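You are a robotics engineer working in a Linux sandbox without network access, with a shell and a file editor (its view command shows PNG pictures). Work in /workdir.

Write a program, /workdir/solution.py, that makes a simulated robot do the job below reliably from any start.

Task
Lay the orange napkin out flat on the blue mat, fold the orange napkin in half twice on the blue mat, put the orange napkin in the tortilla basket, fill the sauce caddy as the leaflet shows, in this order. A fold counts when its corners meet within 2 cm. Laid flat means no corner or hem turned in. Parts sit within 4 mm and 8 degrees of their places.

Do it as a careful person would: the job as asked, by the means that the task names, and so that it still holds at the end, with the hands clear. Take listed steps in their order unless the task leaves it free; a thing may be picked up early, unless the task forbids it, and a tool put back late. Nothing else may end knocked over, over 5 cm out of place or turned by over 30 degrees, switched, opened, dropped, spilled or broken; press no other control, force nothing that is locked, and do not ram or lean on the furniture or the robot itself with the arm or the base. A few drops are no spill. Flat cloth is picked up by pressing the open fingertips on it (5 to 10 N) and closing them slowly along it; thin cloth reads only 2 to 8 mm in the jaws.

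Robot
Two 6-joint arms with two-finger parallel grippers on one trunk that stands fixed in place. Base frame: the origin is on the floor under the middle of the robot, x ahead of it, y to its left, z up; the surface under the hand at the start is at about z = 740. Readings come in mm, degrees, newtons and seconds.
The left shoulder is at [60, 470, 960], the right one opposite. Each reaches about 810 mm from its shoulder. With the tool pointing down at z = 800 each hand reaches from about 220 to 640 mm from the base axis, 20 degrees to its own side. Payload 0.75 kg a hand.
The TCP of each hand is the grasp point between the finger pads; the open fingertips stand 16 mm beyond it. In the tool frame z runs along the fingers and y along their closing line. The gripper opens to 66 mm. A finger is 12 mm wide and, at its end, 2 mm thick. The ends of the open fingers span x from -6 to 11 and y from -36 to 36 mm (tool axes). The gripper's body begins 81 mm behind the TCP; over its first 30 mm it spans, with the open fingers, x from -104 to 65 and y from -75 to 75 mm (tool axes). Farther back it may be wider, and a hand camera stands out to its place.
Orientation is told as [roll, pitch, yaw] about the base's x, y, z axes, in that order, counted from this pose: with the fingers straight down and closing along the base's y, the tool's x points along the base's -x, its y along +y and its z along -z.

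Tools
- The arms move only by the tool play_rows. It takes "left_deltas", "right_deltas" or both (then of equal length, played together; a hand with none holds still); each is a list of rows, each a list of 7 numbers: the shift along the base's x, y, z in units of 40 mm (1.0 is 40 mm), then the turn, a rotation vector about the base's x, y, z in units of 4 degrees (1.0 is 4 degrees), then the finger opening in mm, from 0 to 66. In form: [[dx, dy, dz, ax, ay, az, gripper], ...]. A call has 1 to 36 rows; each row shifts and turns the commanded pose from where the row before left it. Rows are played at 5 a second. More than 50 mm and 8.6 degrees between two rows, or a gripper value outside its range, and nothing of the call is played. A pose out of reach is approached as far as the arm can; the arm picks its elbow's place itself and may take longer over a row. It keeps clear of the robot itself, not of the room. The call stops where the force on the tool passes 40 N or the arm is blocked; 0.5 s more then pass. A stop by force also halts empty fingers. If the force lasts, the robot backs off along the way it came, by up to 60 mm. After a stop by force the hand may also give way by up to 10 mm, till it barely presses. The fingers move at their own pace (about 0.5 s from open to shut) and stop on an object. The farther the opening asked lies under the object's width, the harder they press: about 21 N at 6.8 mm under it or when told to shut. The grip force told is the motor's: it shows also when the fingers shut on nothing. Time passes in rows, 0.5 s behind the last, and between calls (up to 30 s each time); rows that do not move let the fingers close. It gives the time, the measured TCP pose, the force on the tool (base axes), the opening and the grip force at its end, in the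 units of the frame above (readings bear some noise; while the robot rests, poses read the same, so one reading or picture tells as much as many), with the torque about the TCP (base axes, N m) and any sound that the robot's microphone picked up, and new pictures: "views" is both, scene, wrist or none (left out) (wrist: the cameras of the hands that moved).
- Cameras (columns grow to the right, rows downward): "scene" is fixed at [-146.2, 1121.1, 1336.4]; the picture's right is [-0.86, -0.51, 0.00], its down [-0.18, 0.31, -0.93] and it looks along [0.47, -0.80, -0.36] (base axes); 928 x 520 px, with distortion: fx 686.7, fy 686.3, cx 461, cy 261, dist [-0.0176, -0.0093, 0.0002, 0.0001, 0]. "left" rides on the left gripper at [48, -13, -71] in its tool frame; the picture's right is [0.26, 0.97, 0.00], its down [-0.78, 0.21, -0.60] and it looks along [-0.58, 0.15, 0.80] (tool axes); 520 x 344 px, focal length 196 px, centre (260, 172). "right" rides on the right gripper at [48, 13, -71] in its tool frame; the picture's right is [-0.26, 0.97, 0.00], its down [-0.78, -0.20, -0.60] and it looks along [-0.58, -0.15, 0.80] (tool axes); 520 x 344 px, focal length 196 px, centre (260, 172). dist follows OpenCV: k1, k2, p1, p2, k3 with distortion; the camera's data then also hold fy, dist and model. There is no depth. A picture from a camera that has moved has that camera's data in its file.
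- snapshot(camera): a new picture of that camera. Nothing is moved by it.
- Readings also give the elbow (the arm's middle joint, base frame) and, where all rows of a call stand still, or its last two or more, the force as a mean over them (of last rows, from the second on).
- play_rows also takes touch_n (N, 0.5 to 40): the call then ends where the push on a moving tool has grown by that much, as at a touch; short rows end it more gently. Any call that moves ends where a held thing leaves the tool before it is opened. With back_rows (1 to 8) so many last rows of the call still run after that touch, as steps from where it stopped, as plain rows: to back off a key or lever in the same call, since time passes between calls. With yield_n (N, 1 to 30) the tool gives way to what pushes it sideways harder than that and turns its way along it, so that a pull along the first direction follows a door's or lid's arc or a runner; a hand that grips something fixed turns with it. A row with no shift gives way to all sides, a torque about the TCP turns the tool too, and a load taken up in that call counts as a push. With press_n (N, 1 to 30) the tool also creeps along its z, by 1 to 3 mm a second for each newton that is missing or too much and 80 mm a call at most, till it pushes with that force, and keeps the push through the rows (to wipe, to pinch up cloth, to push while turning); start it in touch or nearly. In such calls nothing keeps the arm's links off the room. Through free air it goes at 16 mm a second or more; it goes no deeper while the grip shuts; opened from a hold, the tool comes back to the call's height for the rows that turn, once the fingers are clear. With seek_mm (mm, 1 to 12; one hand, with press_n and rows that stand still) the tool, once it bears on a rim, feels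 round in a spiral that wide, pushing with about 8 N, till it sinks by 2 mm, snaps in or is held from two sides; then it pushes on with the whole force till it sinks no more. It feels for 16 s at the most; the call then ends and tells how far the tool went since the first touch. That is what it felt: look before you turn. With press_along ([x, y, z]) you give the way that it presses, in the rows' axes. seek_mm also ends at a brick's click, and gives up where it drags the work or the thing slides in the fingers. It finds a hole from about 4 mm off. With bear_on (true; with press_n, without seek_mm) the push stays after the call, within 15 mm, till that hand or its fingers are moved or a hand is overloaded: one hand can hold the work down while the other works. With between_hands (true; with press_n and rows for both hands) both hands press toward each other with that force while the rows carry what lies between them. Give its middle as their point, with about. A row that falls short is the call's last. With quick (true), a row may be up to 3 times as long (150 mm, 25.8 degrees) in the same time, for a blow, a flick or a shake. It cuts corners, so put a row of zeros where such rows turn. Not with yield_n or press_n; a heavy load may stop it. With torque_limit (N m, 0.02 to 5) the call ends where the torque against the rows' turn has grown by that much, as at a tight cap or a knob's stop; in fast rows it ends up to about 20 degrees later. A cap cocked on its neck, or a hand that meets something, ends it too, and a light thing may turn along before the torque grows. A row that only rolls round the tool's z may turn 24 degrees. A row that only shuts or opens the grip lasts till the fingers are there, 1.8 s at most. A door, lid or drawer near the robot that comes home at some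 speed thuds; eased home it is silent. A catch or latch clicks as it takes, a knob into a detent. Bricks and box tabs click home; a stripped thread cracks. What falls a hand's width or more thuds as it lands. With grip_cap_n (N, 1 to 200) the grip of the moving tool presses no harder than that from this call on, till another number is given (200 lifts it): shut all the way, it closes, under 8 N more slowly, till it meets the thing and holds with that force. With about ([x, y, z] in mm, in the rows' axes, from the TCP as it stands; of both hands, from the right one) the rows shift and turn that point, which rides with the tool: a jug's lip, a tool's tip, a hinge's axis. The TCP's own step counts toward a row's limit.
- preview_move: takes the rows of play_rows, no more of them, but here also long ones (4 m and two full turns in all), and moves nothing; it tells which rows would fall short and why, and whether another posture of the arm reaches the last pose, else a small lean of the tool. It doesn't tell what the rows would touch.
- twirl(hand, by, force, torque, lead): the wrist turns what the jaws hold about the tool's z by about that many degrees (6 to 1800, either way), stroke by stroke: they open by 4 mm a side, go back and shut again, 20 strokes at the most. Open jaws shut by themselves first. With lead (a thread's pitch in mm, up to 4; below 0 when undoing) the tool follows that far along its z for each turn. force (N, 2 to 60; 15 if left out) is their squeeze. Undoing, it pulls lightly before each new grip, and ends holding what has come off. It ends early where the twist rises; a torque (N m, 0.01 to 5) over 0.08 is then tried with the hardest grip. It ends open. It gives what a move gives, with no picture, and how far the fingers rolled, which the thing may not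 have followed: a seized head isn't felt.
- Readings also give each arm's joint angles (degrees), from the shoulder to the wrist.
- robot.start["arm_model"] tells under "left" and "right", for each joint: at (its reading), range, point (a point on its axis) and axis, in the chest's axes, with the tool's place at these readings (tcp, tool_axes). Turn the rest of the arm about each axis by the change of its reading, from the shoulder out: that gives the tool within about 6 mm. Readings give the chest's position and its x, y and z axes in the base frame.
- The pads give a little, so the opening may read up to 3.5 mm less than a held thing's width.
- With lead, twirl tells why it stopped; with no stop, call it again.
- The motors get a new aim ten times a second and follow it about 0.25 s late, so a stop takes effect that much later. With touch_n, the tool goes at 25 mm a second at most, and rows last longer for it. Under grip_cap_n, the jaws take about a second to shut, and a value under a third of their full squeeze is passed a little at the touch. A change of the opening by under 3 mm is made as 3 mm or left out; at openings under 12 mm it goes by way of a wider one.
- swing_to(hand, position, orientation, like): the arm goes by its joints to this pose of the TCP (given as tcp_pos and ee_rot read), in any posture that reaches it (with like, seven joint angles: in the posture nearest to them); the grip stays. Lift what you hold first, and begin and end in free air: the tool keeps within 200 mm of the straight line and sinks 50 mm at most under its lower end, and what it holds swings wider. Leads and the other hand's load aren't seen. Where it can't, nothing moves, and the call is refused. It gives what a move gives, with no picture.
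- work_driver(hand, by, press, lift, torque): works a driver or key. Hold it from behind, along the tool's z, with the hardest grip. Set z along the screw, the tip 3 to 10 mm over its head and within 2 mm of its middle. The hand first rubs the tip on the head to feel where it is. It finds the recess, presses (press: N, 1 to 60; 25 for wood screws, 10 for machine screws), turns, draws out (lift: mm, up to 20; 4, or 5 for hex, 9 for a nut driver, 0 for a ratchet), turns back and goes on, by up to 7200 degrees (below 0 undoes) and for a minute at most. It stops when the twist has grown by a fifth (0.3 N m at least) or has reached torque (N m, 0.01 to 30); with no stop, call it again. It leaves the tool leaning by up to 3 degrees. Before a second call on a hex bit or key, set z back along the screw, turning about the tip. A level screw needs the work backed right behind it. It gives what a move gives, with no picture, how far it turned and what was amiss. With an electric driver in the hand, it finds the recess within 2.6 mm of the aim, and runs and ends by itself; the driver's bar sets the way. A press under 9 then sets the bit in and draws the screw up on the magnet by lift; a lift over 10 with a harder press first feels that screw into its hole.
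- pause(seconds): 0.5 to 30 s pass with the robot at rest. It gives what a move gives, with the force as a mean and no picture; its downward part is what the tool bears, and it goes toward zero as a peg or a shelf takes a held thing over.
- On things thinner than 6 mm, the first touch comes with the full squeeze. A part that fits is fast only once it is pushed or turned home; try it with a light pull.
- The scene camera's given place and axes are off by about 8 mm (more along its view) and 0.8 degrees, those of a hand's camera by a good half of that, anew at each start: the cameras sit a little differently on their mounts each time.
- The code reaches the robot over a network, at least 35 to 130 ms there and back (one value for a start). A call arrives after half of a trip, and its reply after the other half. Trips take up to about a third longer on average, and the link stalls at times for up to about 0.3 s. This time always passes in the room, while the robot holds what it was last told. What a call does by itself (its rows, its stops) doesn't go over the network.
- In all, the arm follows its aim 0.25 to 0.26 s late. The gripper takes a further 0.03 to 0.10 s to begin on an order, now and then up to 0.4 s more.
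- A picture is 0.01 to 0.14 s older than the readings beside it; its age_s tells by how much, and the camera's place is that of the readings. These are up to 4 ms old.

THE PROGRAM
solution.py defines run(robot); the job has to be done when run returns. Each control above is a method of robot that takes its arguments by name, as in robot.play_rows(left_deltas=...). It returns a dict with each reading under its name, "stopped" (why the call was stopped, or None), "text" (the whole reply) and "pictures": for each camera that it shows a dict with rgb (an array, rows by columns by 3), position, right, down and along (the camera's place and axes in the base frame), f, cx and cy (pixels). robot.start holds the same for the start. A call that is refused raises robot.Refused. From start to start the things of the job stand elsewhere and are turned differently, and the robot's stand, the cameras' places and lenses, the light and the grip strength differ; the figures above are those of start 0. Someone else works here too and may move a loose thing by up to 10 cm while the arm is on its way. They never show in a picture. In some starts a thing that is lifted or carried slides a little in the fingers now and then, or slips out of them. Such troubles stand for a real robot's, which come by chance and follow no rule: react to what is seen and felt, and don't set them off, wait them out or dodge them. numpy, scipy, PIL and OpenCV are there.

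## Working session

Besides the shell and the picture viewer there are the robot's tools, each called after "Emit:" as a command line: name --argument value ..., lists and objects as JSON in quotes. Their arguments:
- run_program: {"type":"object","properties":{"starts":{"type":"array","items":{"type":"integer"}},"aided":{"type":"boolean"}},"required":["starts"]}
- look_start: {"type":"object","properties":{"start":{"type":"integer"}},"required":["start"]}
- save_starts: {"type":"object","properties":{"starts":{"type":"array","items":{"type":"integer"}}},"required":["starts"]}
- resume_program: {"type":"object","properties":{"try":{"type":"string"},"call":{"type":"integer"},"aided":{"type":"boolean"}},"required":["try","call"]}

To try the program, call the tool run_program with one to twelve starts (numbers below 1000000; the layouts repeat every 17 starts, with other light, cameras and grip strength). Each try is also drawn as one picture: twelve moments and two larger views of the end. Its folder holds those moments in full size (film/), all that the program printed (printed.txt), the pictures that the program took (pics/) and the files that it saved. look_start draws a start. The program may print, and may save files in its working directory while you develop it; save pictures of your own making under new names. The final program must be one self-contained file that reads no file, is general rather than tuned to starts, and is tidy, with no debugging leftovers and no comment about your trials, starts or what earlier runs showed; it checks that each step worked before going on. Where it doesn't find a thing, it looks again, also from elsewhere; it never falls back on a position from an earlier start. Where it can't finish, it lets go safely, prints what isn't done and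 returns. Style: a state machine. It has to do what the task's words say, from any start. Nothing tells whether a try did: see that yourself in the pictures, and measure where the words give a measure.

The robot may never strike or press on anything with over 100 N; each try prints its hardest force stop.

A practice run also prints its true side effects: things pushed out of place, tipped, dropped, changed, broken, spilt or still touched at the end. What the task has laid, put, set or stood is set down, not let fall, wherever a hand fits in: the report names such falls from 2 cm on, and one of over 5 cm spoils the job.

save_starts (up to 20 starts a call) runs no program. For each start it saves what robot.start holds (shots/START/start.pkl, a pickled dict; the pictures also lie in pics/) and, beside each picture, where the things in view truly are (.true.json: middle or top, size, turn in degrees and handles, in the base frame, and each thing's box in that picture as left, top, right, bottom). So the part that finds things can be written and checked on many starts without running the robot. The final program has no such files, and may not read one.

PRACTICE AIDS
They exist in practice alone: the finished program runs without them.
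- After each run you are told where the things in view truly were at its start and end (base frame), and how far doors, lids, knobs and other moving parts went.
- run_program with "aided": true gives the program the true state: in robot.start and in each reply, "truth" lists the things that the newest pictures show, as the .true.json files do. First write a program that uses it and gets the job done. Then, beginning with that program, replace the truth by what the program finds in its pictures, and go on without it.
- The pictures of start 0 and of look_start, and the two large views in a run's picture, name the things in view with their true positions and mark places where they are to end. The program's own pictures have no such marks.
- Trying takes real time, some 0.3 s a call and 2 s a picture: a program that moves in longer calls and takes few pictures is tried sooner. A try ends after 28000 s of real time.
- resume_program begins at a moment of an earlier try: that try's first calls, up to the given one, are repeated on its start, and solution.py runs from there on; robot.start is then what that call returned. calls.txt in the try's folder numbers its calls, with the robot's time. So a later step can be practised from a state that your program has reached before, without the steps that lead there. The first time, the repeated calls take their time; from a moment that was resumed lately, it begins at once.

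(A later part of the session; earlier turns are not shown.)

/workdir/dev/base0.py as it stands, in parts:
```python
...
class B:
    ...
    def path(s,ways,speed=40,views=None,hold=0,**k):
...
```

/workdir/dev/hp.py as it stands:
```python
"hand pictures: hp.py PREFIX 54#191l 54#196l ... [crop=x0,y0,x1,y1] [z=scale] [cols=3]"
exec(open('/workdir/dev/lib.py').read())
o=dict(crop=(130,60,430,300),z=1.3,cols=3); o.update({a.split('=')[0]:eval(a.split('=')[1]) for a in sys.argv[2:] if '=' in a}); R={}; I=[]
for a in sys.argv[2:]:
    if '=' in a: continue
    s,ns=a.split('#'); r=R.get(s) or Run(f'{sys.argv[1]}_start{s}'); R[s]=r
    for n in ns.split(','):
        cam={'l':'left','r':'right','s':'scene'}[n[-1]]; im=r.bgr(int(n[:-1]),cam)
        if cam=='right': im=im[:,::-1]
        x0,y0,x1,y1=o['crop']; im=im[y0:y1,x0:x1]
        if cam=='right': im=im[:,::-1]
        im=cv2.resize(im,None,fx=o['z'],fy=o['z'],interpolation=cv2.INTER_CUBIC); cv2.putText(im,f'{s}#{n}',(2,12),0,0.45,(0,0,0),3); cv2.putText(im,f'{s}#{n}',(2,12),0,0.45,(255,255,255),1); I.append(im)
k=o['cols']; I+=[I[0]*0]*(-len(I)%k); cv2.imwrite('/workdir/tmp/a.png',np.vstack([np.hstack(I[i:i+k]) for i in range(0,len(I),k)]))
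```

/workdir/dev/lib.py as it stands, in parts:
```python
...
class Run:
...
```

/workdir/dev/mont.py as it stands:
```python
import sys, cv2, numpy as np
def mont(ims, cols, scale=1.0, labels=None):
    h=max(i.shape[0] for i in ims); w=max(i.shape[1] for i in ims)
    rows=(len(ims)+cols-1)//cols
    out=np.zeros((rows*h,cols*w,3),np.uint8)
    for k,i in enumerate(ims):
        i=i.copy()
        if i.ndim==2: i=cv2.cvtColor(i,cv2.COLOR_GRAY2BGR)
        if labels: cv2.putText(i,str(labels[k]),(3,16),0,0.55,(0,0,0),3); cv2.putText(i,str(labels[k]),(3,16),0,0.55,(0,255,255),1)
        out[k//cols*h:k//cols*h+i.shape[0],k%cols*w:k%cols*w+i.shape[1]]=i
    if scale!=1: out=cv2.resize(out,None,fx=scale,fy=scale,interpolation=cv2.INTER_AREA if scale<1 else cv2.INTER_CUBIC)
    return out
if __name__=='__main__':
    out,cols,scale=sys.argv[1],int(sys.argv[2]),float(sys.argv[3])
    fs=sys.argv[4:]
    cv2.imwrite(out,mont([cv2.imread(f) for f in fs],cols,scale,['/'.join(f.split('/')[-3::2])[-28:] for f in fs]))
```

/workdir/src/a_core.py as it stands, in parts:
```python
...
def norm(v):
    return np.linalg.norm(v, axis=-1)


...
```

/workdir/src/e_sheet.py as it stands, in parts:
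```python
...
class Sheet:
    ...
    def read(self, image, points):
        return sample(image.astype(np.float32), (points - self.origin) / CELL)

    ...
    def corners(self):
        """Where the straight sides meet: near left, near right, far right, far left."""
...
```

```bash
cd /workdir; cat dev/lib.py dev/tops.py dev/t54.py; ls runs | tr '\n' ' '; nproc
```

```text
import glob, pickle, json, sys, os
for _f in sorted(glob.glob('/workdir/src/[a-y]_*.py')): exec(compile(open(_f).read(),_f,'exec'))
sys.path.insert(0,'/workdir/dev')
from mont import mont
np.set_printoptions(precision=1,suppress=True,linewidth=200)
def start_of(s): return pickle.load(open(f'/workdir/shots/{s}/start.pkl','rb'))
def truth(s):
    T={}
    for c in ['scene','left','right']:
        for t in json.load(open(f'/workdir/shots/{s%17}/pics/000_{c}.true.json'))['things']:
            T[t['name']+('T' if 'top' in t else '')]=t
    return T
def read_log(d):
    f=open(glob.glob(f'/workdir/runs/{d}')[0]+'/log.pkl','rb'); L=[]
    while True:
        try: L.append(pickle.load(f))
        except Exception: return L
def dec(p): return dict(p,rgb=np.ascontiguousarray(cv2.imdecode(np.frombuffer(p['rgb'],np.uint8),1)[...,::-1]))
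class Run:
    "replays a log: views[(call,cam)], marks"
    def __init__(s,d):
        s.dir=glob.glob(f'/workdir/runs/{d}')[0]; s.L=read_log(d); s.num=int(s.dir.split('start')[1].split('_')[0]); s.marks=[(n,k) for n,name,k,r in s.L if name=='mark']
        cal=[k for n,k in s.marks if '_arms' in k]
        st=s.L[0][3]
        if 'arm_model' not in st: st=start_of(s.num%17)
        s.arms={h:Arm(h,st) for h in HANDS}
        if cal:
            for h in HANDS: s.arms[h].errors=cal[-1]['_arms'][h]
            s.mat=cal[-1]['mat']
        s.raws={}; s.corners={}; s.replies={}; s.poses={}; c=None
        for n,name,k,r in s.L:
            if name=='mark': continue
            s.replies[n]=r
            if 'left_tcp_pos' in r:
                for a in s.arms.values(): a.note(r)
            s.poses[n]={h:a.pose() for h,a in s.arms.items()}
            for t in r.get('truth') or []:
                if 'napkin' in t['name']: c=np.array(t['own_corners'])
            s.corners[n]=c
            for cam,p in r['pictures'].items(): s.raws[n,cam]=s.arms[cam].raw(p) if cam in HANDS else p
    def view(s,n,cam):
        p=dec(s.raws[n,cam])
        return s.arms[cam].view(p) if cam in HANDS else View(p,np.c_[p['right'],p['down'],p['along']],p['position'])
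    def bgr(s,n,cam): return np.ascontiguousarray(dec(s.raws[n,cam])['rgb'][...,::-1])
    def at(s,name): return [n for n,k in s.marks if k['name']==name]
def topview(v,x0=200,x1=720,y0=-320,y1=280,res=1.5,z=744):
    X,Y=np.meshgrid(np.arange(x1,x0,-res),np.arange(y1,y0,-res),indexing='ij')
    px=v.project(np.stack([X,Y,np.full_like(X,z)],-1)).astype(np.float32)
    im=cv2.remap(np.ascontiguousarray(v.rgb[...,::-1]),px[...,0],px[...,1],cv2.INTER_LINEAR)
    return im,(lambda p:(int(round((y1-p[1])/res)),int(round((x1-p[0])/res))))
def draw_sheet(sh,views,corners=None,res=1.4,half=250,extra=None):
    c=sh.origin+ (sh.mask.shape[0]-1)*CELL/2
    acc=0;W=0
    X,Y=np.meshgrid(np.arange(c[0]+half,c[0]-half,-res),np.arange(c[1]+half,c[1]-half,-res),indexing='ij'); G=np.stack([X,Y,X*0+743.5],-1)
    for v in views:
        px=v.project(G); w=v.sees(px)*(norm(v.project(G+[1,0,0])-px)*norm(v.project(G+[0,1,0])-px))**4; px=px.astype(np.float32)
        acc=acc+w[...,None]*cv2.remap(np.ascontiguousarray(v.rgb[...,::-1]),px[...,0],px[...,1],cv2.INTER_LINEAR); W=W+w
    im=(acc/(W[...,None]+1e-15)).astype(np.uint8); f=lambda p:(int(round((c[1]+half-p[1])/res)),int(round((c[0]+half-p[0])/res)))
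    if sh.area:
        for p,h in zip(sh.outline,sh.hem): cv2.circle(im,f(p),1 if h else 0,(0,255,0) if h else (0,0,0),-1)
        for i in sh.tips: cv2.circle(im,f(sh.outline[i]),2,(255,255,0),-1)
    if corners is not None:
        for p in corners: cv2.circle(im,f(p),4,(0,0,255),1)
    for p in (extra if extra is not None else []): cv2.drawMarker(im,f(p),(255,0,255),cv2.MARKER_CROSS,12,2)
    return im
"top views at look marks: tops.py PREFIX 48#97 48#108 ... [half=170] [res=1.1] [cols=4]"
exec(open('/workdir/dev/lib.py').read())
o=dict(half=170,res=1.15,cols=4); o.update({a.split('=')[0]:float(a.split('=')[1]) for a in sys.argv[2:] if '=' in a}); R={}; I=[]
for a in sys.argv[2:]:
    if '=' in a: continue
    s,ns=a.split('#'); r=R.setdefault(s,None) or Run(f'{sys.argv[1]}_start{s}'); R[s]=r
    for n in ns.split(','):
        n=min(m for m in r.at('look')+r.at('inbasket') if m>=int(n)); V=[r.view(*x) for x in r.raws if n-1<=x[0]<=n and x[1] in HANDS]; c=r.corners[n]
        sh=Sheet(V,r.mat,c.mean(0)); sh=Sheet(V,r.mat,sh.middle if sh.area else c.mean(0),half=260); im=draw_sheet(sh,V,None,res=o['res'],half=o['half']); m=sh.origin+260
        for i,p in enumerate(c):
            q=(int((m[1]+o['half']-p[1])/o['res']),int((m[0]+o['half']-p[0])/o['res'])); cv2.circle(im,q,3,[(0,0,255),(255,0,0),(0,255,255),(255,0,255)][i],-1); cv2.putText(im,'%d'%(p[2]-742),(q[0]+4,q[1]+(-5,12)[i%2]),0,0.33,(255,255,255),1)
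        cv2.putText(im,f'{s}#{n}',(2,12),0,0.45,(255,255,255),1); I.append(im)
k=int(o['cols']); I+=[I[0]*0]*(-len(I)%k); cv2.imwrite('/workdir/tmp/a.png',np.vstack([np.hstack(I[i:i+k]) for i in range(0,len(I),k)]))
exec(open('/workdir/dev/lib.py').read())
for d in sorted(glob.glob(f'/workdir/runs/{sys.argv[1]}_*')):
    r=Run(os.path.basename(d)); S=[(n,k) for n,k in r.marks if k['name']=='state']
    for (n,k0),(n2,_) in zip(S,S[1:]):
        if k0['to']!='fold_once': continue
        V=[r.view(*x) for x in r.raws if n-1<=x[0]<=n and x[1] in HANDS]; flat=Sheet(V,r.mat,r.mat); M=flat.margins(); away=flat.axes[0]
        T=[(m,k) for m,k in r.marks if k['name']=='tuck' and n<m<n2][-1]; out=[]
        c0=r.corners[n]; o=np.lexsort((c0[:,0],c0[:,1]<c0[:,1].mean())); c2=r.corners[n2][o]
        for i,side in enumerate(HANDS):
            m=max(x[0] for x in r.raws if x[1]==side and x[0]<=T[0]); v=r.view(m,side); tip=r.poses[m][side][1]; inward=T[1]['_points'][side][1]
            s=np.arange(-85,85,.5); dep=np.arange(-12,8,1.); P=np.concatenate([tip[:2]+s[:,None,None]*away+dep[:,None]*inward,np.full((len(s),len(dep),1),744.)],-1); px=v.project(P); im=balanced(v)
            R,G,B=(sample(im[...,c],px) for c in range(3)); ok=v.sees(px)&(R>B+10)&(R>90); pale=((G/R)*ok).sum(1)/np.maximum(ok.sum(1),1); pale=np.where(ok.sum(1)>2,pale,np.nan); pale=np.nan_to_num(pale-np.nanpercentile(pale,30)); pale=gaussian_filter1d(pale,5)
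            pk=[float(s[j]) for j in range(len(s)) if pale[j]==pale[max(0,j-30):j+30].max() and pale[j]>.08 and abs(s[j])>6]
            a=max([p for p in pk if p<0],default=np.nan); b=min([p for p in pk if p>0],default=np.nan)
            out.append('%s %s gap %.0f delta %+.1f -> top short %+.0f'%(side[0],pk,b-a,(M['near']-M['far'])/2-(a+b)/2,c2[2*i,0]-c2[2*i+1,0]))
        print(r.num,n,M['near'],' | '.join(out))
002_start0 003_start1 003_start13 003_start7 003_start9 004_start0 004_start1 004_start10 004_start11 004_start2 004_start3 004_start4 004_start5 004_start8 004_start9 005_start0 005_start1 005_start10 005_start11 005_start2 005_start3 005_start4 005_start5 005_start6 005_start7 005_start8 005_start9 006_start8 007_start8 008_start8 009_start8 010_start8 011_start8 012_start8 013_start8 014_start8 015_start8 016_start8 017_start8 018_start0 018_start1 018_start12 018_start13 018_start14 018_start15 018_start2 018_start3 018_start4 018_start5 018_start6 018_start7 019_start8 020_start8 021_start8 022_start8 023_start8 024_start0 024_start1 024_start11 024_start2 024_start4 024_start6 024_start7 024_start9 026_start20 026_start21 026_start22 026_start23 026_start24 026_start25 026_start26 026_start27 026_start28 026_start29 026_start30 026_start31 027_start34 027_start35 027_start36 027_start40 027_start41 027_start44 027_start45 027_start46 027_start47 027_start48 027_start49 027_start50 028_start48 029_start48 030_start48 031_start48 032_start48 033_start48 034_start48 035_start48 036_start48 037_start51 037_start52 037_start53 037_start54 037_start55 037_start56 038_start48 039_start48 040_start48 2
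```

```bash
cd /workdir; cat dev/ev.py; python3 dev/ev.py 037 52 55 | cut -c1-220 | grep -v '^ *$' | tail -70
```

```text
"compact event list of runs: ev.py PREFIX starts"
import sys,re
for s in sys.argv[2:]:
    out=[]
    for l in open(f'/workdir/runs/{sys.argv[1]}_start{s}/dev.txt'):
        if not l.startswith('=='): continue
        w=l.split(); k=dict(x.split('=',1) for x in w[2:] if '=' in x); n=w[1]
        if n=='state': st=k['to']; call=k['n']; t=k['t']
        if n=='state' and st not in('spread','check_halved','check_folded','fill','calibrate','look_around','take_stock','stand_up'): out.append(f"\n  {st}#{call}")
        if n in('look','inbasket'):
            P=re.search(r'P\[(.*?)\]',l); P=P.group(1).split(',') if P else ['?']*6
            out.append(('\n  ' if st=='spread' and out and len(''.join(out).split('\n')[-1])>150 else '')+f"[{call}:{float(k['area']):.0f}"+({'check_halved':f' h{P[1]}','check_folded':f' q{P[5]}','check_basket':f' b{P[5]}'}.get(st,''))+']')
        if n=='pinch': out.append(k['s']+k['k']+('+' if eval(k['w'].replace('np.float64',''))[2]>0.4 else '-'))
        if n=='two': out.append('hem%.0f'%float(k['hem']))
        if n=='taut': out.append('T%.0f'%float(k['span']))
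        if n=='shake' and k['on']=='True': out.append('sh')
        if n in('slip','lost','untaken','blocked','one'): out.append(n.upper())
        if n=='mid2': out.append('bare%s,w%s'%(k.get('bare'),k['w']))
        if n=='bare': out.append('strip'+k['mm'])
        if n=='aim': out.append('aim'+k['s']+k['off'])
        if n=='landed': out.append('L')
        if n=='nudged': out.append('N'+''.join(k.values()).replace('.0',''))
    print('---',s,' '.join(out))
--- 52 [30:0] ONE lN+ [43:33] hem160 lN+ rN+ T257 [59:25] hem136 lN+ rN+ T260 [75:24] hem140 lN+ rN+ T262 [90:27] ONE lN+ [101:23] hem126 lN+ rN+ T157 [115:32] hem132 lE- rE+ lE- lE- UNTAKEN 
  [133:32] hem50 lN+ rN+ T172 [150:30] hem138 lE+ rE+ T265 [164:84] hem222 lE+ rE- rE+ T270 [183:96] 
  fold_once#186 aiml4.5 aimr2.0 L L lN+ rN+ [202:48 h22] strip2.5 N[5,0] [212:48 h21] strip5.0 
  fold_twice#215 aimr1.0 L lN- rN+ L lN+ bare100.0,w3.2 [239:25 q35] 
  put_away#242 lS+ 
  check_basket#253 [253:25 b21]
--- 55 [30:0] ONE lN+ [43:29] hem0 lN+ rN+ T190 [59:40] hem126 lE+ rE+ T274 [73:41] hem226 lE- rE+ lE- lE+ SLIP [94:42] hem168 lE+ rE+ T247 [110:81] hem286 lE- rE+ lE+ T266 [129:96] 
  fold_once#132 aiml-1.5 aimr-1.5 L lN+ rN+ [145:45 h17] N[-5,-6][-0,-8] [156:46 h24] N[-1,5][-10,2] [167:45 h16] strip-0.5 N[8,-0] [179:46 h21] strip9.5 
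  fold_twice#182 aiml-2.0 aimr-1.5 L L lN+ rN+ bare100.0,w2.4 [202:23 q42] 
  put_away#205 lS+ 
  check_basket#216 [216:25 b48]
```

```bash
cd /workdir; python3 dev/ev.py 037 51 53 54 | cut -c1-260 | grep -v '^ *$' | grep -o 'fold_.*\|^--- ..' ; python3 dev/tops.py 037 52#202,212,239 55#145,156,167,179,202 half=175 res=1.0 cols=4
```

```text
--- 51
fold_once#104 aiml1.5 aimr3.0 L L lN+ rN+ [118:50 h24] N[-18,-7][6,-14] [129:40 h14] [132:49] hem234 lE+ rE+ T269 [147:56] hem288 lE- rE- lE+ rE- rE+ T271 [170:37] ONE lN+ [181:34] hem124 lN+ rN+ T264 
fold_once#242 aiml1.5 aimr0.5 L L lN+ rN+ [260:48 h12] N[6,-11][-7,-8] [271:49 h7] strip1.5 N[6,0] [282:49 h6] N[6,9][-0,-4] [293:49 h7] N[1,-13][-2,-3] [304:49 h15] N[6,16][-2,-5] [314:49 h6]
--- 53
fold_once#102 aiml3.0 aimr-3.0 L L lN+ rN+ [118:49 h18] N[-12,-6][6,-3] [129:49 h13] N[6,6][-1,9] [141:40 h10] [145:49] hem270 lE+ rE+ T266 [158:52] hem266 lE+ rE+ T259 [171:53] ONE lN+ 
--- 54
fold_once#148 aiml2.0 aimr0.0 L L lN+ rN+ [164:48 h14] N[6,4][2,3] [175:48 h13] strip-1.0 N[9,-0] [185:48 h13] strip3.5 
fold_twice#188 aiml-3.0 aimr-3.5 L lN- rN+ L lN- L lN- [213:46 h13] N[-0,11][-1,-6] [224:46 h7] strip3.0 
fold_twice#227 aiml0.5 aimr-4.0 L L lN- rN+ L L lN- L L lN- [265:40 h15]Traceback (most recent call last):
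  File "/workdir/dev/tops.py", line 13, in <module>
    k=int(o['cols']); I+=[I[0]*0]*(-len(I)%k); cv2.imwrite('/workdir/tmp/a.png',np.vstack([np.hstack(I[i:i+k]) for i in range(0,len(I),k)]))
                                                                                           ~~~~~~~~~^^^^^^^^^^
    return _nx.concatenate(arrs, 1, dtype=dtype, casting=casting)
           ~~~~~~~~~~~~~~~^^^^^^^^^^^^^^^^^^^^^^^^^^^^^^^^^^^^^^^
ValueError: all the input array dimensions except for the concatenation axis must match exactly, but along dimension 0, the array at index 0 has size 351 and the array at index 1 has size 350
```

View /workdir/tmp/a.png

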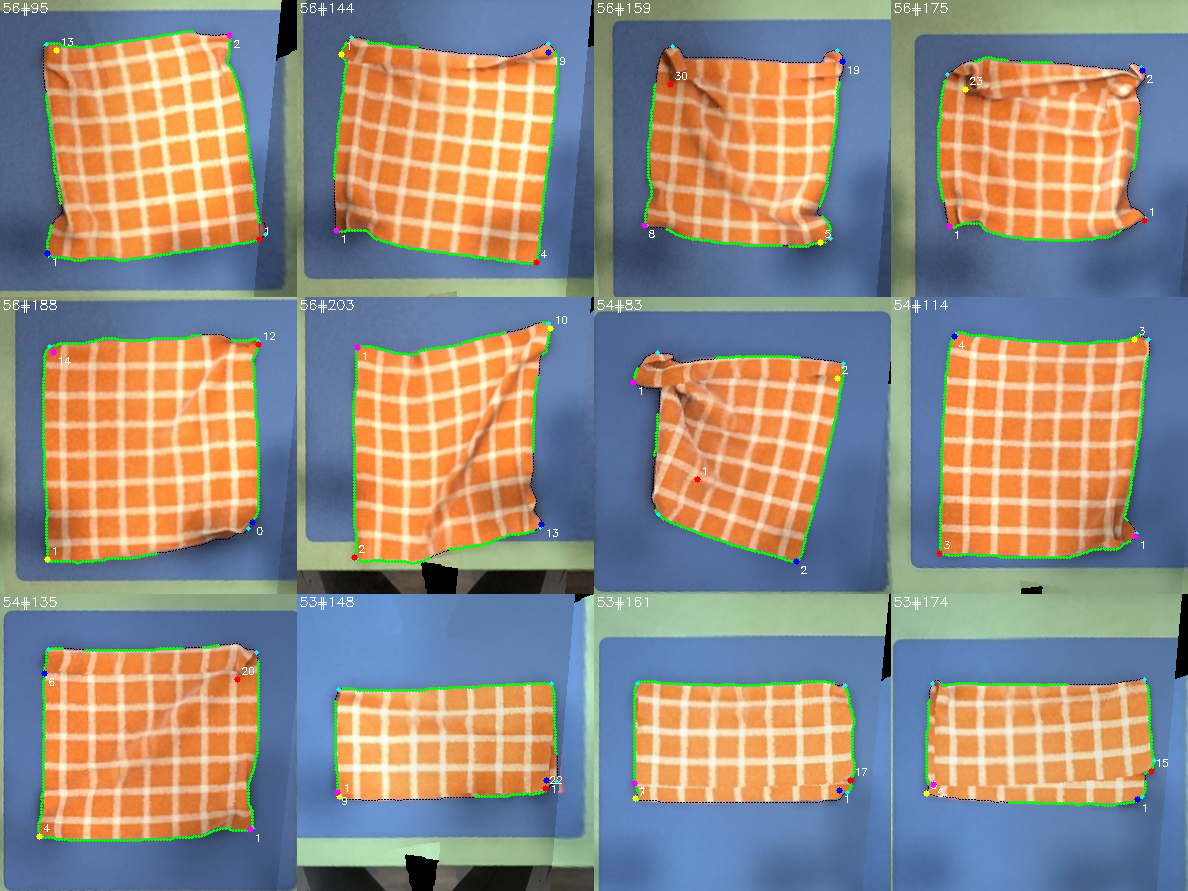

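```bash
cd /workdir; sed -i 's|    X,Y=np.meshgrid(np.arange(c\[0\]+half,c\[0\]-half,-res),np.arange(c\[1\]+half,c\[1\]-half,-res),indexing=.ij.); G=|    X,Y=np.meshgrid(c[0]+np.arange(half,-half,-res),c[1]+np.arange(half,-half,-res),indexing="ij"); G=|' dev/lib.py; python3 dev/tops.py 037 52#202,212,239 55#145,156,167,179,202 51#260,271,282,293,304,314 54#164,175 half=165 res=1.0 cols=4 && python3 -c "
import cv2
im=cv2.imread('tmp/a.png'); import numpy as np
cv2.imwrite('tmp/a.png',np.vstack([im[330*i+55:330*i+275] for i in range(4)]))"
```

```text
(no output)
```

View /workdir/tmp/a.png

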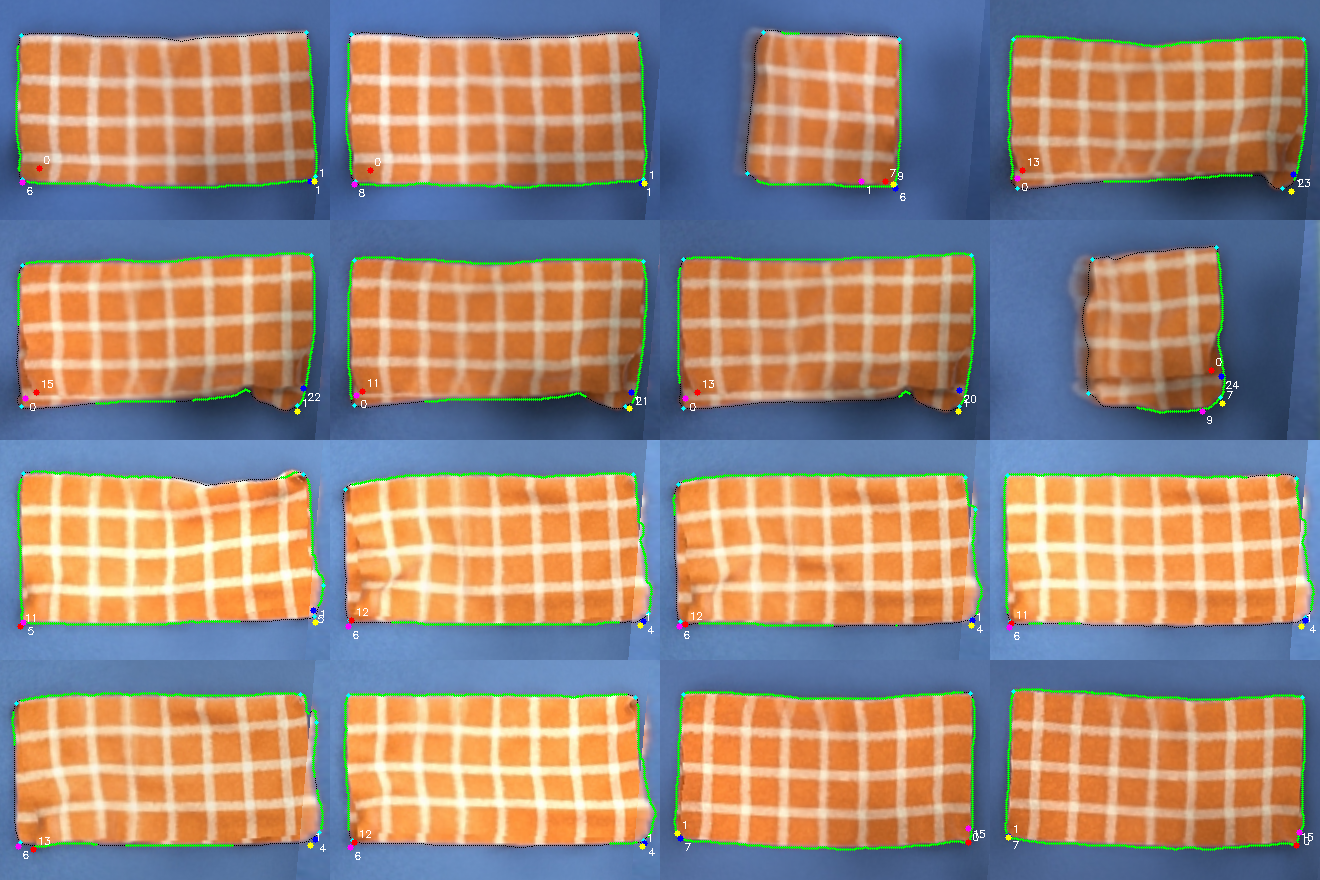

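```bash
cd /workdir; cat > dev/t60.py <<'E'
exec(open('/workdir/dev/lib.py').read())
for d in sorted(glob.glob(f'/workdir/runs/{sys.argv[1]}_*')):
    r=Run(os.path.basename(d))
    for n,k in r.marks:
        if k['name']=='miss':
            c=r.corners[n]; i=np.argsort(norm(c[:,:2]-k['_corner']))[:2]; 
            print(r.num,n,k['s'],'short',k['short'],'over',k['over'],'true',[((c[j,:2]-k['_corner'])@k['_in'].T).round().astype(int).tolist()+[int(c[j,2]-742)] for j in i])
E
python3 dev/t60.py 037; python3 -c "
exec(open('/workdir/dev/lib.py').read())
r=Run('037_start52'); print([t for t in r.replies[239].get('truth') if 'napkin' in t['name']])"; python3 dev/hp.py 037 51#259l,260r 52#238l,239r cols=2 z=1.3
```

```text
51 121 l short [24.6  0. ] over [3.8 7. ] true [[17, 0, 1], [5, 21, 1]]
51 121 r short [ 1.7 14.4] over [-4.  7.] true [[-2, -1, 1], [-7, 14, 1]]
51 263 l short [1.2 0. ] over [-4.  10.6] true [[0, 2, 5], [-4, -1, 11]]
51 263 r short [12.9  8.2] over [-20.9  10.6] true [[-4, 5, 1], [8, 7, 5]]
51 274 l short [3.9 4.3] over [-15.9  13.2] true [[-4, 1, 6], [2, 5, 12]]
51 274 r short [5.9 5.4] over [-7.1 13.2] true [[0, 5, 4], [-4, 8, 1]]
51 285 l short [0. 9.] over [-15.9  11.3] true [[-6, 1, 6], [-4, 8, 12]]
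51 285 r short [6.5 3.9] over [-7.9 11.3] true [[1, 5, 4], [-4, 6, 1]]
51 296 l short [5.  2.2] over [-6.3 12.9] true [[0, 4, 11], [-4, 2, 6]]
51 296 r short [8.5 3. ] over [-4.1 12.9] true [[3, 3, 4], [-3, 7, 1]]
51 307 l short [ 0.  15.6] over [-11.6  14.7] true [[-4, 2, 6], [-7, 16, 13]]
51 307 r short [7.9 4.9] over [-4.6 14.7] true [[2, 4, 4], [-4, 9, 1]]
52 205 l short [1.7 0. ] over [-7.8 -2.5] true [[0, 3, 6], [13, 20, 0]]
52 205 r short [4.6 0.8] over [-4.1 -2.5] true [[0, -1, 1], [0, 3, 1]]
52 215 l short [2.  0.6] over [-4.  -4.8] true [[-1, 4, 8], [13, 20, 0]]
52 215 r short [3.6 0. ] over [-7.9 -4.8] true [[-2, 1, 1], [-2, -2, 1]]
52 242 r short [4.5 3.5] over [ 0.  -1.6] true [[1, 2, 9], [-3, -1, 6]]
52 255 r short [ 2.  15.7] over [0.  3.1] true [[2, 1, 10], [-3, 0, 12]]
53 121 l short [18.2  0.6] over [2.7 5.3] true [[5, 6, 1], [21, -2, 6]]
53 121 r short [0.  3.2] over [-5.1  5.3] true [[7, 13, 24], [16, 13, 1]]
53 133 l short [2.4 5.4] over [-10.6   8.8] true [[4, 2, 6], [6, 2, 1]]
53 133 r short [6.5 2.5] over [-7.4  8.8] true [[12, 8, 21], [13, 21, 1]]
54 167 l short [1.4 4.5] over [-7.7  3. ] true [[2, 3, 7], [7, 0, 1]]
54 167 r short [3.5 0. ] over [-4.  3.] true [[0, 2, 15], [14, 2, 0]]
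54 178 l short [2.1 1.5] over [-4.   2.6] true [[2, 1, 1], [3, 1, 7]]
54 178 r short [2.3 0. ] over [-8.2  2.6] true [[0, 4, 15], [13, 1, 0]]
54 188 l short [3.9 5.6] over [-3.8  2.7] true [[3, 0, 1], [4, 5, 7]]
54 188 r short [0.  0.7] over [-7.6  2.7] true [[-3, 5, 15], [9, 2, 0]]
54 217 l short [ 6.3 11. ] over [-3.8 -4.9] true [[4, 0, 1], [8, 12, 7]]
54 217 r short [7.4 6.4] over [-11.6  -4.9] true [[4, 0, 1], [6, 10, 12]]
54 227 l short [11.6  0. ] over [-1.5 -4.1] true [[5, -1, 1], [12, -2, 8]]
54 227 r short [8.1 0. ] over [-11.2  -4.1] true [[2, 1, 1], [7, 1, 9]]
55 148 l short [11.2  0. ] over [-8.   5.5] true [[7, 6, 0], [15, 11, 13]]
55 148 r short [6.2 8.3] over [-25.4   5.5] true [[2, 8, 23], [-15, 10, 1]]
55 159 l short [6.5 4.6] over [-16.6   2.4] true [[7, 6, 0], [13, 17, 15]]
55 159 r short [16.1  0. ] over [-6.5  2.4] true [[-9, 10, 1], [14, 4, 22]]
55 171 l short [7.6 0. ] over [-12.3   2.5] true [[7, 5, 0], [11, 11, 11]]
55 171 r short [10.1  2. ] over [-16.6   2.5] true [[-6, 9, 1], [10, 7, 21]]
55 182 l short [10.  2.] over [-8.   2.3] true [[7, 4, 0], [13, 16, 13]]
55 182 r short [16.   2.7] over [-3.8  2.3] true [[-6, 10, 1], [15, 9, 20]]
55 205 r short [0. 0.] over [  0.  -35.9] true [[3, 0, 7], [-4, 20, 9]]
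55 218 r short [ 0.  15.3] over [ 0.  -6.4] true [[10, 0, 4], [-4, 20, 16]]
[{'name': 'orange napkin', 'centre': [365.0, -40.0, 748.0], 'corners': [[304.0, 37.0, 758.0], [290.0, -114.0, 748.0], [435.0, -118.0, 747.0], [442.0, 20.0, 759.0]], 'top_z': 766.0, 'own_corners': [[297.0, -104.0, 749.0], [290.0, -114.0, 748.0], [294.0, -112.0, 751.0], [297.0, -80.0, 743.0]], 'lies_open': 0.26}]Traceback (most recent call last):
  File "/workdir/dev/hp.py", line 8, in <module>
    cam={'l':'left','r':'right','s':'scene'}[n[-1]]; im=r.bgr(int(n[:-1]),cam)
                                                        ~~~~~^^^^^^^^^^^^^^^^^
  File "<string>", line 44, in bgr
KeyError: (259, 'left')
```

View /workdir/tmp/a.png

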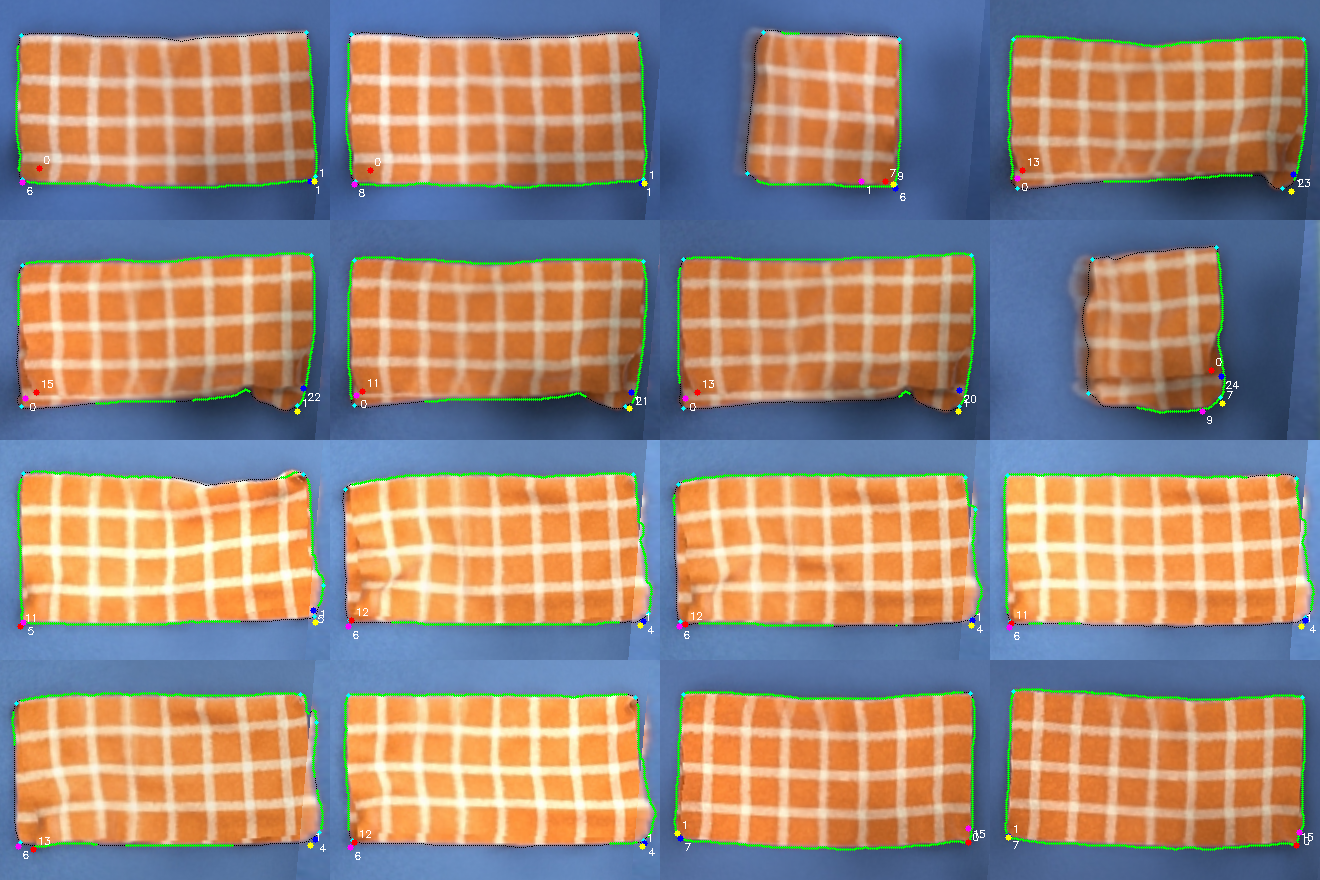

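```bash
cd /workdir; for d in runs/037_* runs/027_*; do echo $d $(stat -c '%w %y' $d/dev.txt | awk '{print substr($2,1,8),substr($5,1,8)}') $(grep -o ' t [0-9.]*' $d/dev.txt | tail -1) $(grep -o ' w[0-9]* t' $d/dev.txt | tr -d 'wt' | awk '{s+=$1} END {print s}'); done; cat dev/t50.py | head -30
```

```text
runs/037_start51 22:59:08 23:33:12 t 586.5 2025
runs/037_start52 22:59:11 23:33:54 t 485.4 2075
runs/037_start53 22:59:08 23:29:04 t 484.9 1782
runs/037_start54 22:59:11 23:28:42 t 495.8 1757
runs/037_start55 22:59:09 23:25:39 t 412.2 1576
runs/037_start56 22:59:10 23:29:27 t 513.8 1800
runs/027_start34 20:34:29 21:34:00 t 584.4 3538
runs/027_start35 20:33:37 21:31:02 t 573.5 3414
runs/027_start36 20:34:35 21:34:25 t 574.3 3570
runs/027_start40 20:34:35 21:14:21 t 591.2 2341
runs/027_start41 20:34:35 21:19:19 t 581.6 2643
runs/027_start44 20:33:36 21:10:31 t 584.4 2137
runs/027_start45 20:33:36 21:10:59 t 579.6 2161
runs/027_start46 20:33:34 21:30:31 t 577.3 3393
runs/027_start47 20:33:35 21:14:43 t 590.3 2412
runs/027_start48 20:33:35 21:28:08 t 585.3 3252
runs/027_start49 20:34:33 21:14:05 t 580.7 2300
runs/027_start50 20:34:34 21:34:06 t 597.5 3548
import re,glob,numpy as np
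for f in sorted(glob.glob('/workdir/runs/027_start*/dev.txt')+glob.glob('/workdir/runs/037_start*/dev.txt')):
    held=set(); lastC=None; out=[]; kind=''
    for l in open(f):
        m=re.search(r'C ?(\[\[.*?\]\]) (?:P\S+ o)?([\d.]+)',l)
        if m: lastC=np.array(eval(m.group(1)),float); o=float(m.group(2))
        if l.startswith('== two'):
            a=[np.array(eval(x)) for x in re.findall(r'[ab]=(\[.*?\])',l)]; prev=set(held)
            now=[int(np.linalg.norm(lastC[:,:2]-p,axis=1).argmin()) for p in a if np.linalg.norm(lastC[:,:2]-p,axis=1).min()<45]; held|=set(now); kind='E' if 'edge=True' in l else 'N'
        if l.startswith('== look st=spread') and o>0.88 and kind:
            s=[]
            for i in range(4):
                d=np.linalg.norm(lastC[i,:2]-lastC[(i+2)%4,:2]); a=np.linalg.norm(lastC[i,:2]-lastC[(i+1)%4,:2]); b=np.linalg.norm(lastC[i,:2]-lastC[i-1,:2])
                s.append((('H' if i in now else 'p' if i in prev else '-'),int(lastC[i,2]-742)))
            D=sorted(np.linalg.norm(lastC[i,:2]-lastC[i-1,:2]).round().astype(int).item() for i in range(4))
            out.append(kind+' '+' '.join('%s%d'%x for x in sorted(s,reverse=True))+' '+str(D).replace(' ',''))
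    print(f.split('/')[3][:3],f.split('start')[1][:2],' | '.join(out))
```

```bash
cd /workdir; python3 dev/t50.py | cut -c1-330; grep -n "== state to=spread n=113" -A32 runs/037_start55/dev.txt | cut -c1-200 | grep -v '^.*== state' | sed 's/^[0-9]*-//' | head -34
```

```text
027 34 E H14 H1 -1 -1 [232,273,288,290] | E p1 p1 H11 H7 [285,286,287,290]
027 35 E p15 H6 H2 -2 [262,274,285,289] | E p6 p2 H18 H2 [262,269,280,289] | E p6 p2 H15 H8 [263,271,274,277] | E p10 p1 H7 H4 [288,289,289,292] | E p9 p1 H13 H7 [286,286,286,287] | E p9 p1 H15 H7 [281,285,289,290] | E p9 p1 H11 H7 [280,282,284,286] | E p9 p1 H15 H7 [279,283,287,289] | E p1 p1 H3 H1 [289,290,292,294]
027 36 
027 40 E H1 H1 -1 -1 [255,258,276,287]
027 41 
027 44 
027 45 E H7 H1 -2 -1 [288,289,293,297]
027 46 E p5 p1 H3 H1 [289,289,292,294] | E p5 p4 H7 H1 [285,291,294,296]
027 47 E H16 H1 -2 -1 [275,288,292,297]
027 48 E p1 H3 -1 -1 [288,288,291,296] | E p10 H3 H1 -12 [275,282,289,290]
027 49 
027 50 E p7 p5 H4 H2 [284,287,288,294]
037 51 E p1 p1 H5 H1 [283,283,294,295] | E p8 p3 H4 H1 [283,289,291,291]
037 52 E p6 p4 H9 H1 [286,292,294,295]
037 53 E H9 H8 -14 -1 [277,282,284,292] | E H16 H12 -8 -3 [265,280,290,293]
037 54 E p9 p6 H11 H1 [287,288,288,290]
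037 55 E p17 p7 H10 H1 [273,287,290,292]
037 56 E p1 p0 H14 H12 [240,277,280,281]
```

```bash
cd /workdir; python3 dev/ev.py 037 51 53 54 56 | grep -v '^  fold_\|^  put\|^  check' | cut -c1-400; python3 dev/t52.py 2>/dev/null | tail -14 | cut -c1-200
```

```text
--- 51 [30:0] ONE lN+ [47:31] hem174 lE+ rE+ T151 [63:66] hem232 lE- rE+ lE- lE+ T268 [84:87] hem296 lE- rE+ lE+ T270 [101:97] 
  [198:55] hem240 lE+ rE+ T259 [211:68] hem140 lN+ rN+ T232 [225:81] hem290 lE+ rE+ T269 [239:94] 
--- 53 [30:0] ONE lN+ [43:24] hem80 lN+ rN+ T180 [59:59] hem210 lE+ rE- rE+ T202 [80:83] hem288 lE+ rE- rE+ T268 [99:96] 
  [182:34] hem58 lN+ rN+ T237 [196:34] hem156 lE+ rE+ T247 [212:41] hem248 lE+ rE+ T262 [228:70] hem300 lN+ rN+ T261
--- 54 [30:0] ONE lN- lN+ [47:31] hem118 lN+ rN+ T260 [64:41] hem158 lE+ rE+ T264 [80:64] hem272 lE- rE+ lE- lE- UNTAKEN [96:64] hem264 lE+ rE+ T241 [111:84] hem298 lN- rN+ lN+ T252 [132:80] hem262 lE+ rE+ T270 
  [145:95] 
--- 56 [30:0] ONE lN+ [45:35] hem0 lN+ rN+ T262 [61:40] hem136 lN+ rN+ T216 [78:32] hem100 lE+ rE+ T231 [92:84] hem282 lE- rE- lE+ rE- rE- UNTAKEN [110:84] hem272 lE+ rE- rE- rE- UNTAKEN [128:85] hem266 lE+ rE+ T269 
  [141:86] hem290 lN+ rN+ T237 [156:66] hem190 lN+ rN+ T213 [172:66] hem240 lE+ rE+ T270 [185:90] hem284 lE+ rE+ T261 [200:76] hem288 lE+ rE- rE- rE- UNTAKEN [227:78] ONE lN+
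('027', 4.5, True, 'E', False) 3/4 rel -7 Fz 8 dt 3.6 4,3 X2,0 10,0 12,10
('027', 4.5, True, 'E', True) 3/7 rel -3 Fz 6 dt 3.6 X3,0 X1,0 -4,0 X0,1 3,8 2,9 X0,0
('027', 4.5, True, 'S', False) 5/7 rel -19 Fz 7 dt 3.6 19,6 17,1 X10,0 19,0 21,11 25,7 X19,10
('027', 4.5, True, 'S', True) 6/8 rel -19 Fz 5 dt 3.5 X12,0 19,11 17,4 7,1 21,12 X2,1 13,2 16,8
('027', 7.0, False, 'E', False) 5/5 rel -2 Fz 9 dt 3.7 -7,12 10,11 -8,12 2,10 4,8
('027', 7.0, False, 'E', True) 15/15 rel -3 Fz 6 dt 3.5 7,8 10,9 -2,0 2,15 0,1 0,10 9,10 10,11 -3,2 0,3 11,0 0,8 0,8 2,12 0,10
('027', 7.0, False, 'S', False) 2/2 rel -18 Fz 6 dt 3.6 16,13 19,7
('027', 7.0, False, 'S', True) 4/4 rel -17 Fz 4 dt 3.1 0,9 0,5 15,12 14,10
('027', 7.0, True, 'E', False) 4/4 rel -4 Fz 9 dt 3.7 10,1 -12,0 2,0 -4,0
('027', 7.0, True, 'E', True) 8/8 rel -8 Fz 7 dt 3.5 0,1 -1,1 -1,1 3,3 4,0 1,2 11,8 0,1
('027', 7.0, True, 'S', False) 1/1 rel -23 Fz 8 dt 3.6 21,27
('027', 7.0, True, 'S', True) 1/2 rel -18 Fz 7 dt 3.0 X23,2 0,4
('037', 8.0, False, 'E', True) 20/25 rel -2 Fz 9 dt 3.7 7,11 X-15,10 X-7,7 5,12 0,12 -3,18 -3,7 3,19 -1,30 X4,8 7,9 X0,1 -3,11 -6,8 0,14 6,11 6,10 17,10 -3,30 0,1 X13,1 14,9 -2,0 3,5 2,11
('037', 8.0, True, 'E', True) 20/30 rel -6 Fz 9 dt 3.7 -1,0 X0,1 X0,0 0,0 4,1 2,0 8,0 X2,0 X2,3 1,10 2,1 -3,0 -3,1 X-1,8 6,12 10,7 1,1 X-6,0 2,1 0,11 6,12 X0,0 X0,0 0,3 X0,0 4,0 2,0 2,1 1,2 X0,2
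```

```bash
cd /workdir; ls old27; grep -n "class Grab" -A42 old27/f_cloth.py | sed 's/^[0-9]*-//' ; grep -n "def slip_off\|def lay_out" -A26 old27/g_napkin.py | sed 's/^[0-9]*-//' | tail -16; cat dev/t52.py | head -12 | cut -c1-260
```

```text
a_core.py
b_calib.py
c_rig.py
d_room.py
e_sheet.py
f_cloth.py
g_napkin.py
h_things.py
i_caddy.py
m_job.py
z_dev.py
10:class Grab:
    """Where and how a hand pinches cloth; `inward` leads from there into the cloth."""

    def __init__(self, point, inward, opening, heading=None, strict=35.0):
        self.point, self.inward, self.opening, self.strict = np.asarray(point), inward, opening, strict
        self.heading = bearing(inward) if heading is None else heading
        self.roll, self.by_edge, self.still = np.zeros(3), False, False
        self.unroll = 0.0  # dev

    @classmethod
    def at_edge(cls, edge, inward, reach, still=True, roll=4.0):
        """One finger beside the cloth pushes its edge up against the other, `reach` inside it.

        The outer finger is rolled lower; with `still`, the inner one does not drag the cloth.
        """
        reach, still, roll, unroll = vary(reach, still, roll)  # dev
        opening = reach + 11
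        grab = cls(edge + (reach - opening / 2) * inward, inward, opening, bearing(inward) + 90, 8.0)
        grab.roll, grab.by_edge, grab.still = roll * at(-across(inward), 0), True, still
        grab.unroll = unroll  # dev
        return grab

    def widen(self):
        self.point, self.opening = self.point + 3 * self.inward, min(self.opening + 9, OPEN)

    def closing(self):
        """Rows that come to bear and then close the fingers, in an unbroken motion."""
        shares = np.r_[[1] * 6, np.linspace(1, 0, 7), 0, 0]
        shifts = -np.diff(shares, prepend=1)[:, None] * at(self.inward, 0) * self.opening / 80 * self.still
        turns = np.diff(np.clip(3 * shares - 1.5, 0, 1), prepend=1)[:, None] * self.roll * self.unroll / 4
        return stirred(np.c_[shifts, turns, self.opening * shares])


def stirred(rows):
    """These rows with a tremor too small to matter, so that each takes its time and no more."""
    rows = np.array(rows, float)
    rows[:, 0] += 0.004 * (-1) ** np.arange(len(rows))
    return rows


class Hands:
    """Pinching, carrying and laying down cloth with one hand or both."""

        for side in HANDS:
            hands.headings[side] += swing
        if held and hands.carry([(both(-100, 1110), 45)]):
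            half = self.draw_taut(widest) - 2
            note('taut', span=2 * half + 4)  # dev
            OPT['shake'] = RNG.random() < 0.4; note('shake', on=OPT['shake'])  # dev
            if OPT['shake']:  # dev
                hands.shake([0, 0, 60])  # dev
            end = SIZE / 2 - 28
            if hands.holding() and hands.carry(
                    [(both(end - 400, 1110), 45), (both(end - 205, 932), 40), (both(end - 40, 790), 40),
                     (both(end, MAT_Z + (DROP_HEIGHT if by_edge else 18)), 20)]):
                hands.release()
                return
        self.after_slip()

exec(open('/workdir/dev/lib.py').read())
import collections
R=[]
for d in sorted(glob.glob('/workdir/runs/027_*')+glob.glob('/workdir/runs/037_*')):
    L=read_log(os.path.basename(d)); c=None; hist={}; calls={}
    for n,name,k,r in L:
        if name!='mark':
            for t in r.get('truth') or []:
                if 'napkin' in t['name']: c=np.array(t['own_corners'])
            hist[n]=c; calls[n]=(k,r)
        elif k['name']=='look': c0=c; area=k['area']
        elif k['name']=='pinch' and k['k']!='N' and k['_st'] in('spread','fold_once') and k['n']==0:
```

```bash
cd /workdir; tail -n +13 dev/t52.py | cut -c1-330; grep -n "def vary" -A6 old27/z_dev.py; grep -n "DROP_HEIGHT =" old27/*.py; grep -n "def release" -A8 old27/f_cloth.py; grep -n "def land" -A14 old27/f_cloth.py | cut -c1-170
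```

```text
            i=norm(c0[:,:2]-k['_point']).argmin(); iw=k['_inward']; rel=c0[i,:2]-k['_pose'][1][:2]
            if norm(rel)>32: continue
            m=max(j for j in range(n) if j in calls and len(calls[j][0].get('left_deltas',[]))==15 and 'press_n' in calls[j][0]); side={'l':'left','r':'right'}[k['s']]
            R.append(dict(b=d[14:17],ok=k['_ok'],k=k['k'],F=k['F'],flat=bool(c0[i,2]<746),rel=rel@iw,Fz=calls[m][1][side+'_force'][2],dt=calls[m][1]['t']-calls[m-1][1]['t'],un=k.get('un',1.2),roll=k['roll'],op=k['op'],moved=(hist[m][i,:2]-hist[m-1][i,:2])@iw,up=hist[m][i,2]-742))
G=collections.defaultdict(list)
for r in R: G[r['b'],r['F'],r['flat'],r['k'],r['un']>0].append(r)
for g,v in sorted(G.items()): print(g,'%d/%d'%(sum(r['ok'] for r in v),len(v)),'rel %.0f Fz %.0f dt %.1f'%tuple(np.mean([[r['rel'],r['Fz'],r['dt']] for r in v],0)),' '.join('%s%d,%d'%('' if r['ok'] else 'X',r['moved'],r['up']) for r in v))
88:def vary(reach,still,roll): return reach,still,roll,0.0
89-def pinched(rig,grabs,empty,attempt,w0,t0):
90-    for s in empty:
91-        g=grabs[s]; R=t0[s][0]; y=R[:,1]*np.sign(R[:2,1]@g.inward)
92-        REC.mark('pinch',s=s[0],k='SE'[1-g.still] if g.by_edge else 'N',n=attempt,op=round(g.opening),roll=round(norm(g.roll)),un=g.unroll,F=OPT['press'],w=(OPT['first'][s][0],w0[s],rig.arms[s].width),rl=float(np.degrees(np.arcsin(y[2]))),
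93-                 _st=JOB.st,_first=OPT['first'][s],_pose=t0[s],_point=g.point,_inward=g.inward,_ok=rig.arms[s].width>0.4)
old27/f_cloth.py:6:DROP_HEIGHT = 26.0   # a pinched hem that is let go from this height unrolls and falls flat
178:    def release(self, opening=60.0):
179-        """Open where the hands are, then draw them up."""
180-        if self.headings:
181-            self.rig.move({side: [pose(grip=opening), pose(), pose(), pose(), pose(tip + 45 * UP, pace=15)]
182-                           for side, tip in self.tips().items()})
183-        self.headings = {}
184-
185-    def set_down(self, height=16.0, opening=50.0):
186-        """Lower what is held to that height and let go of it."""
```

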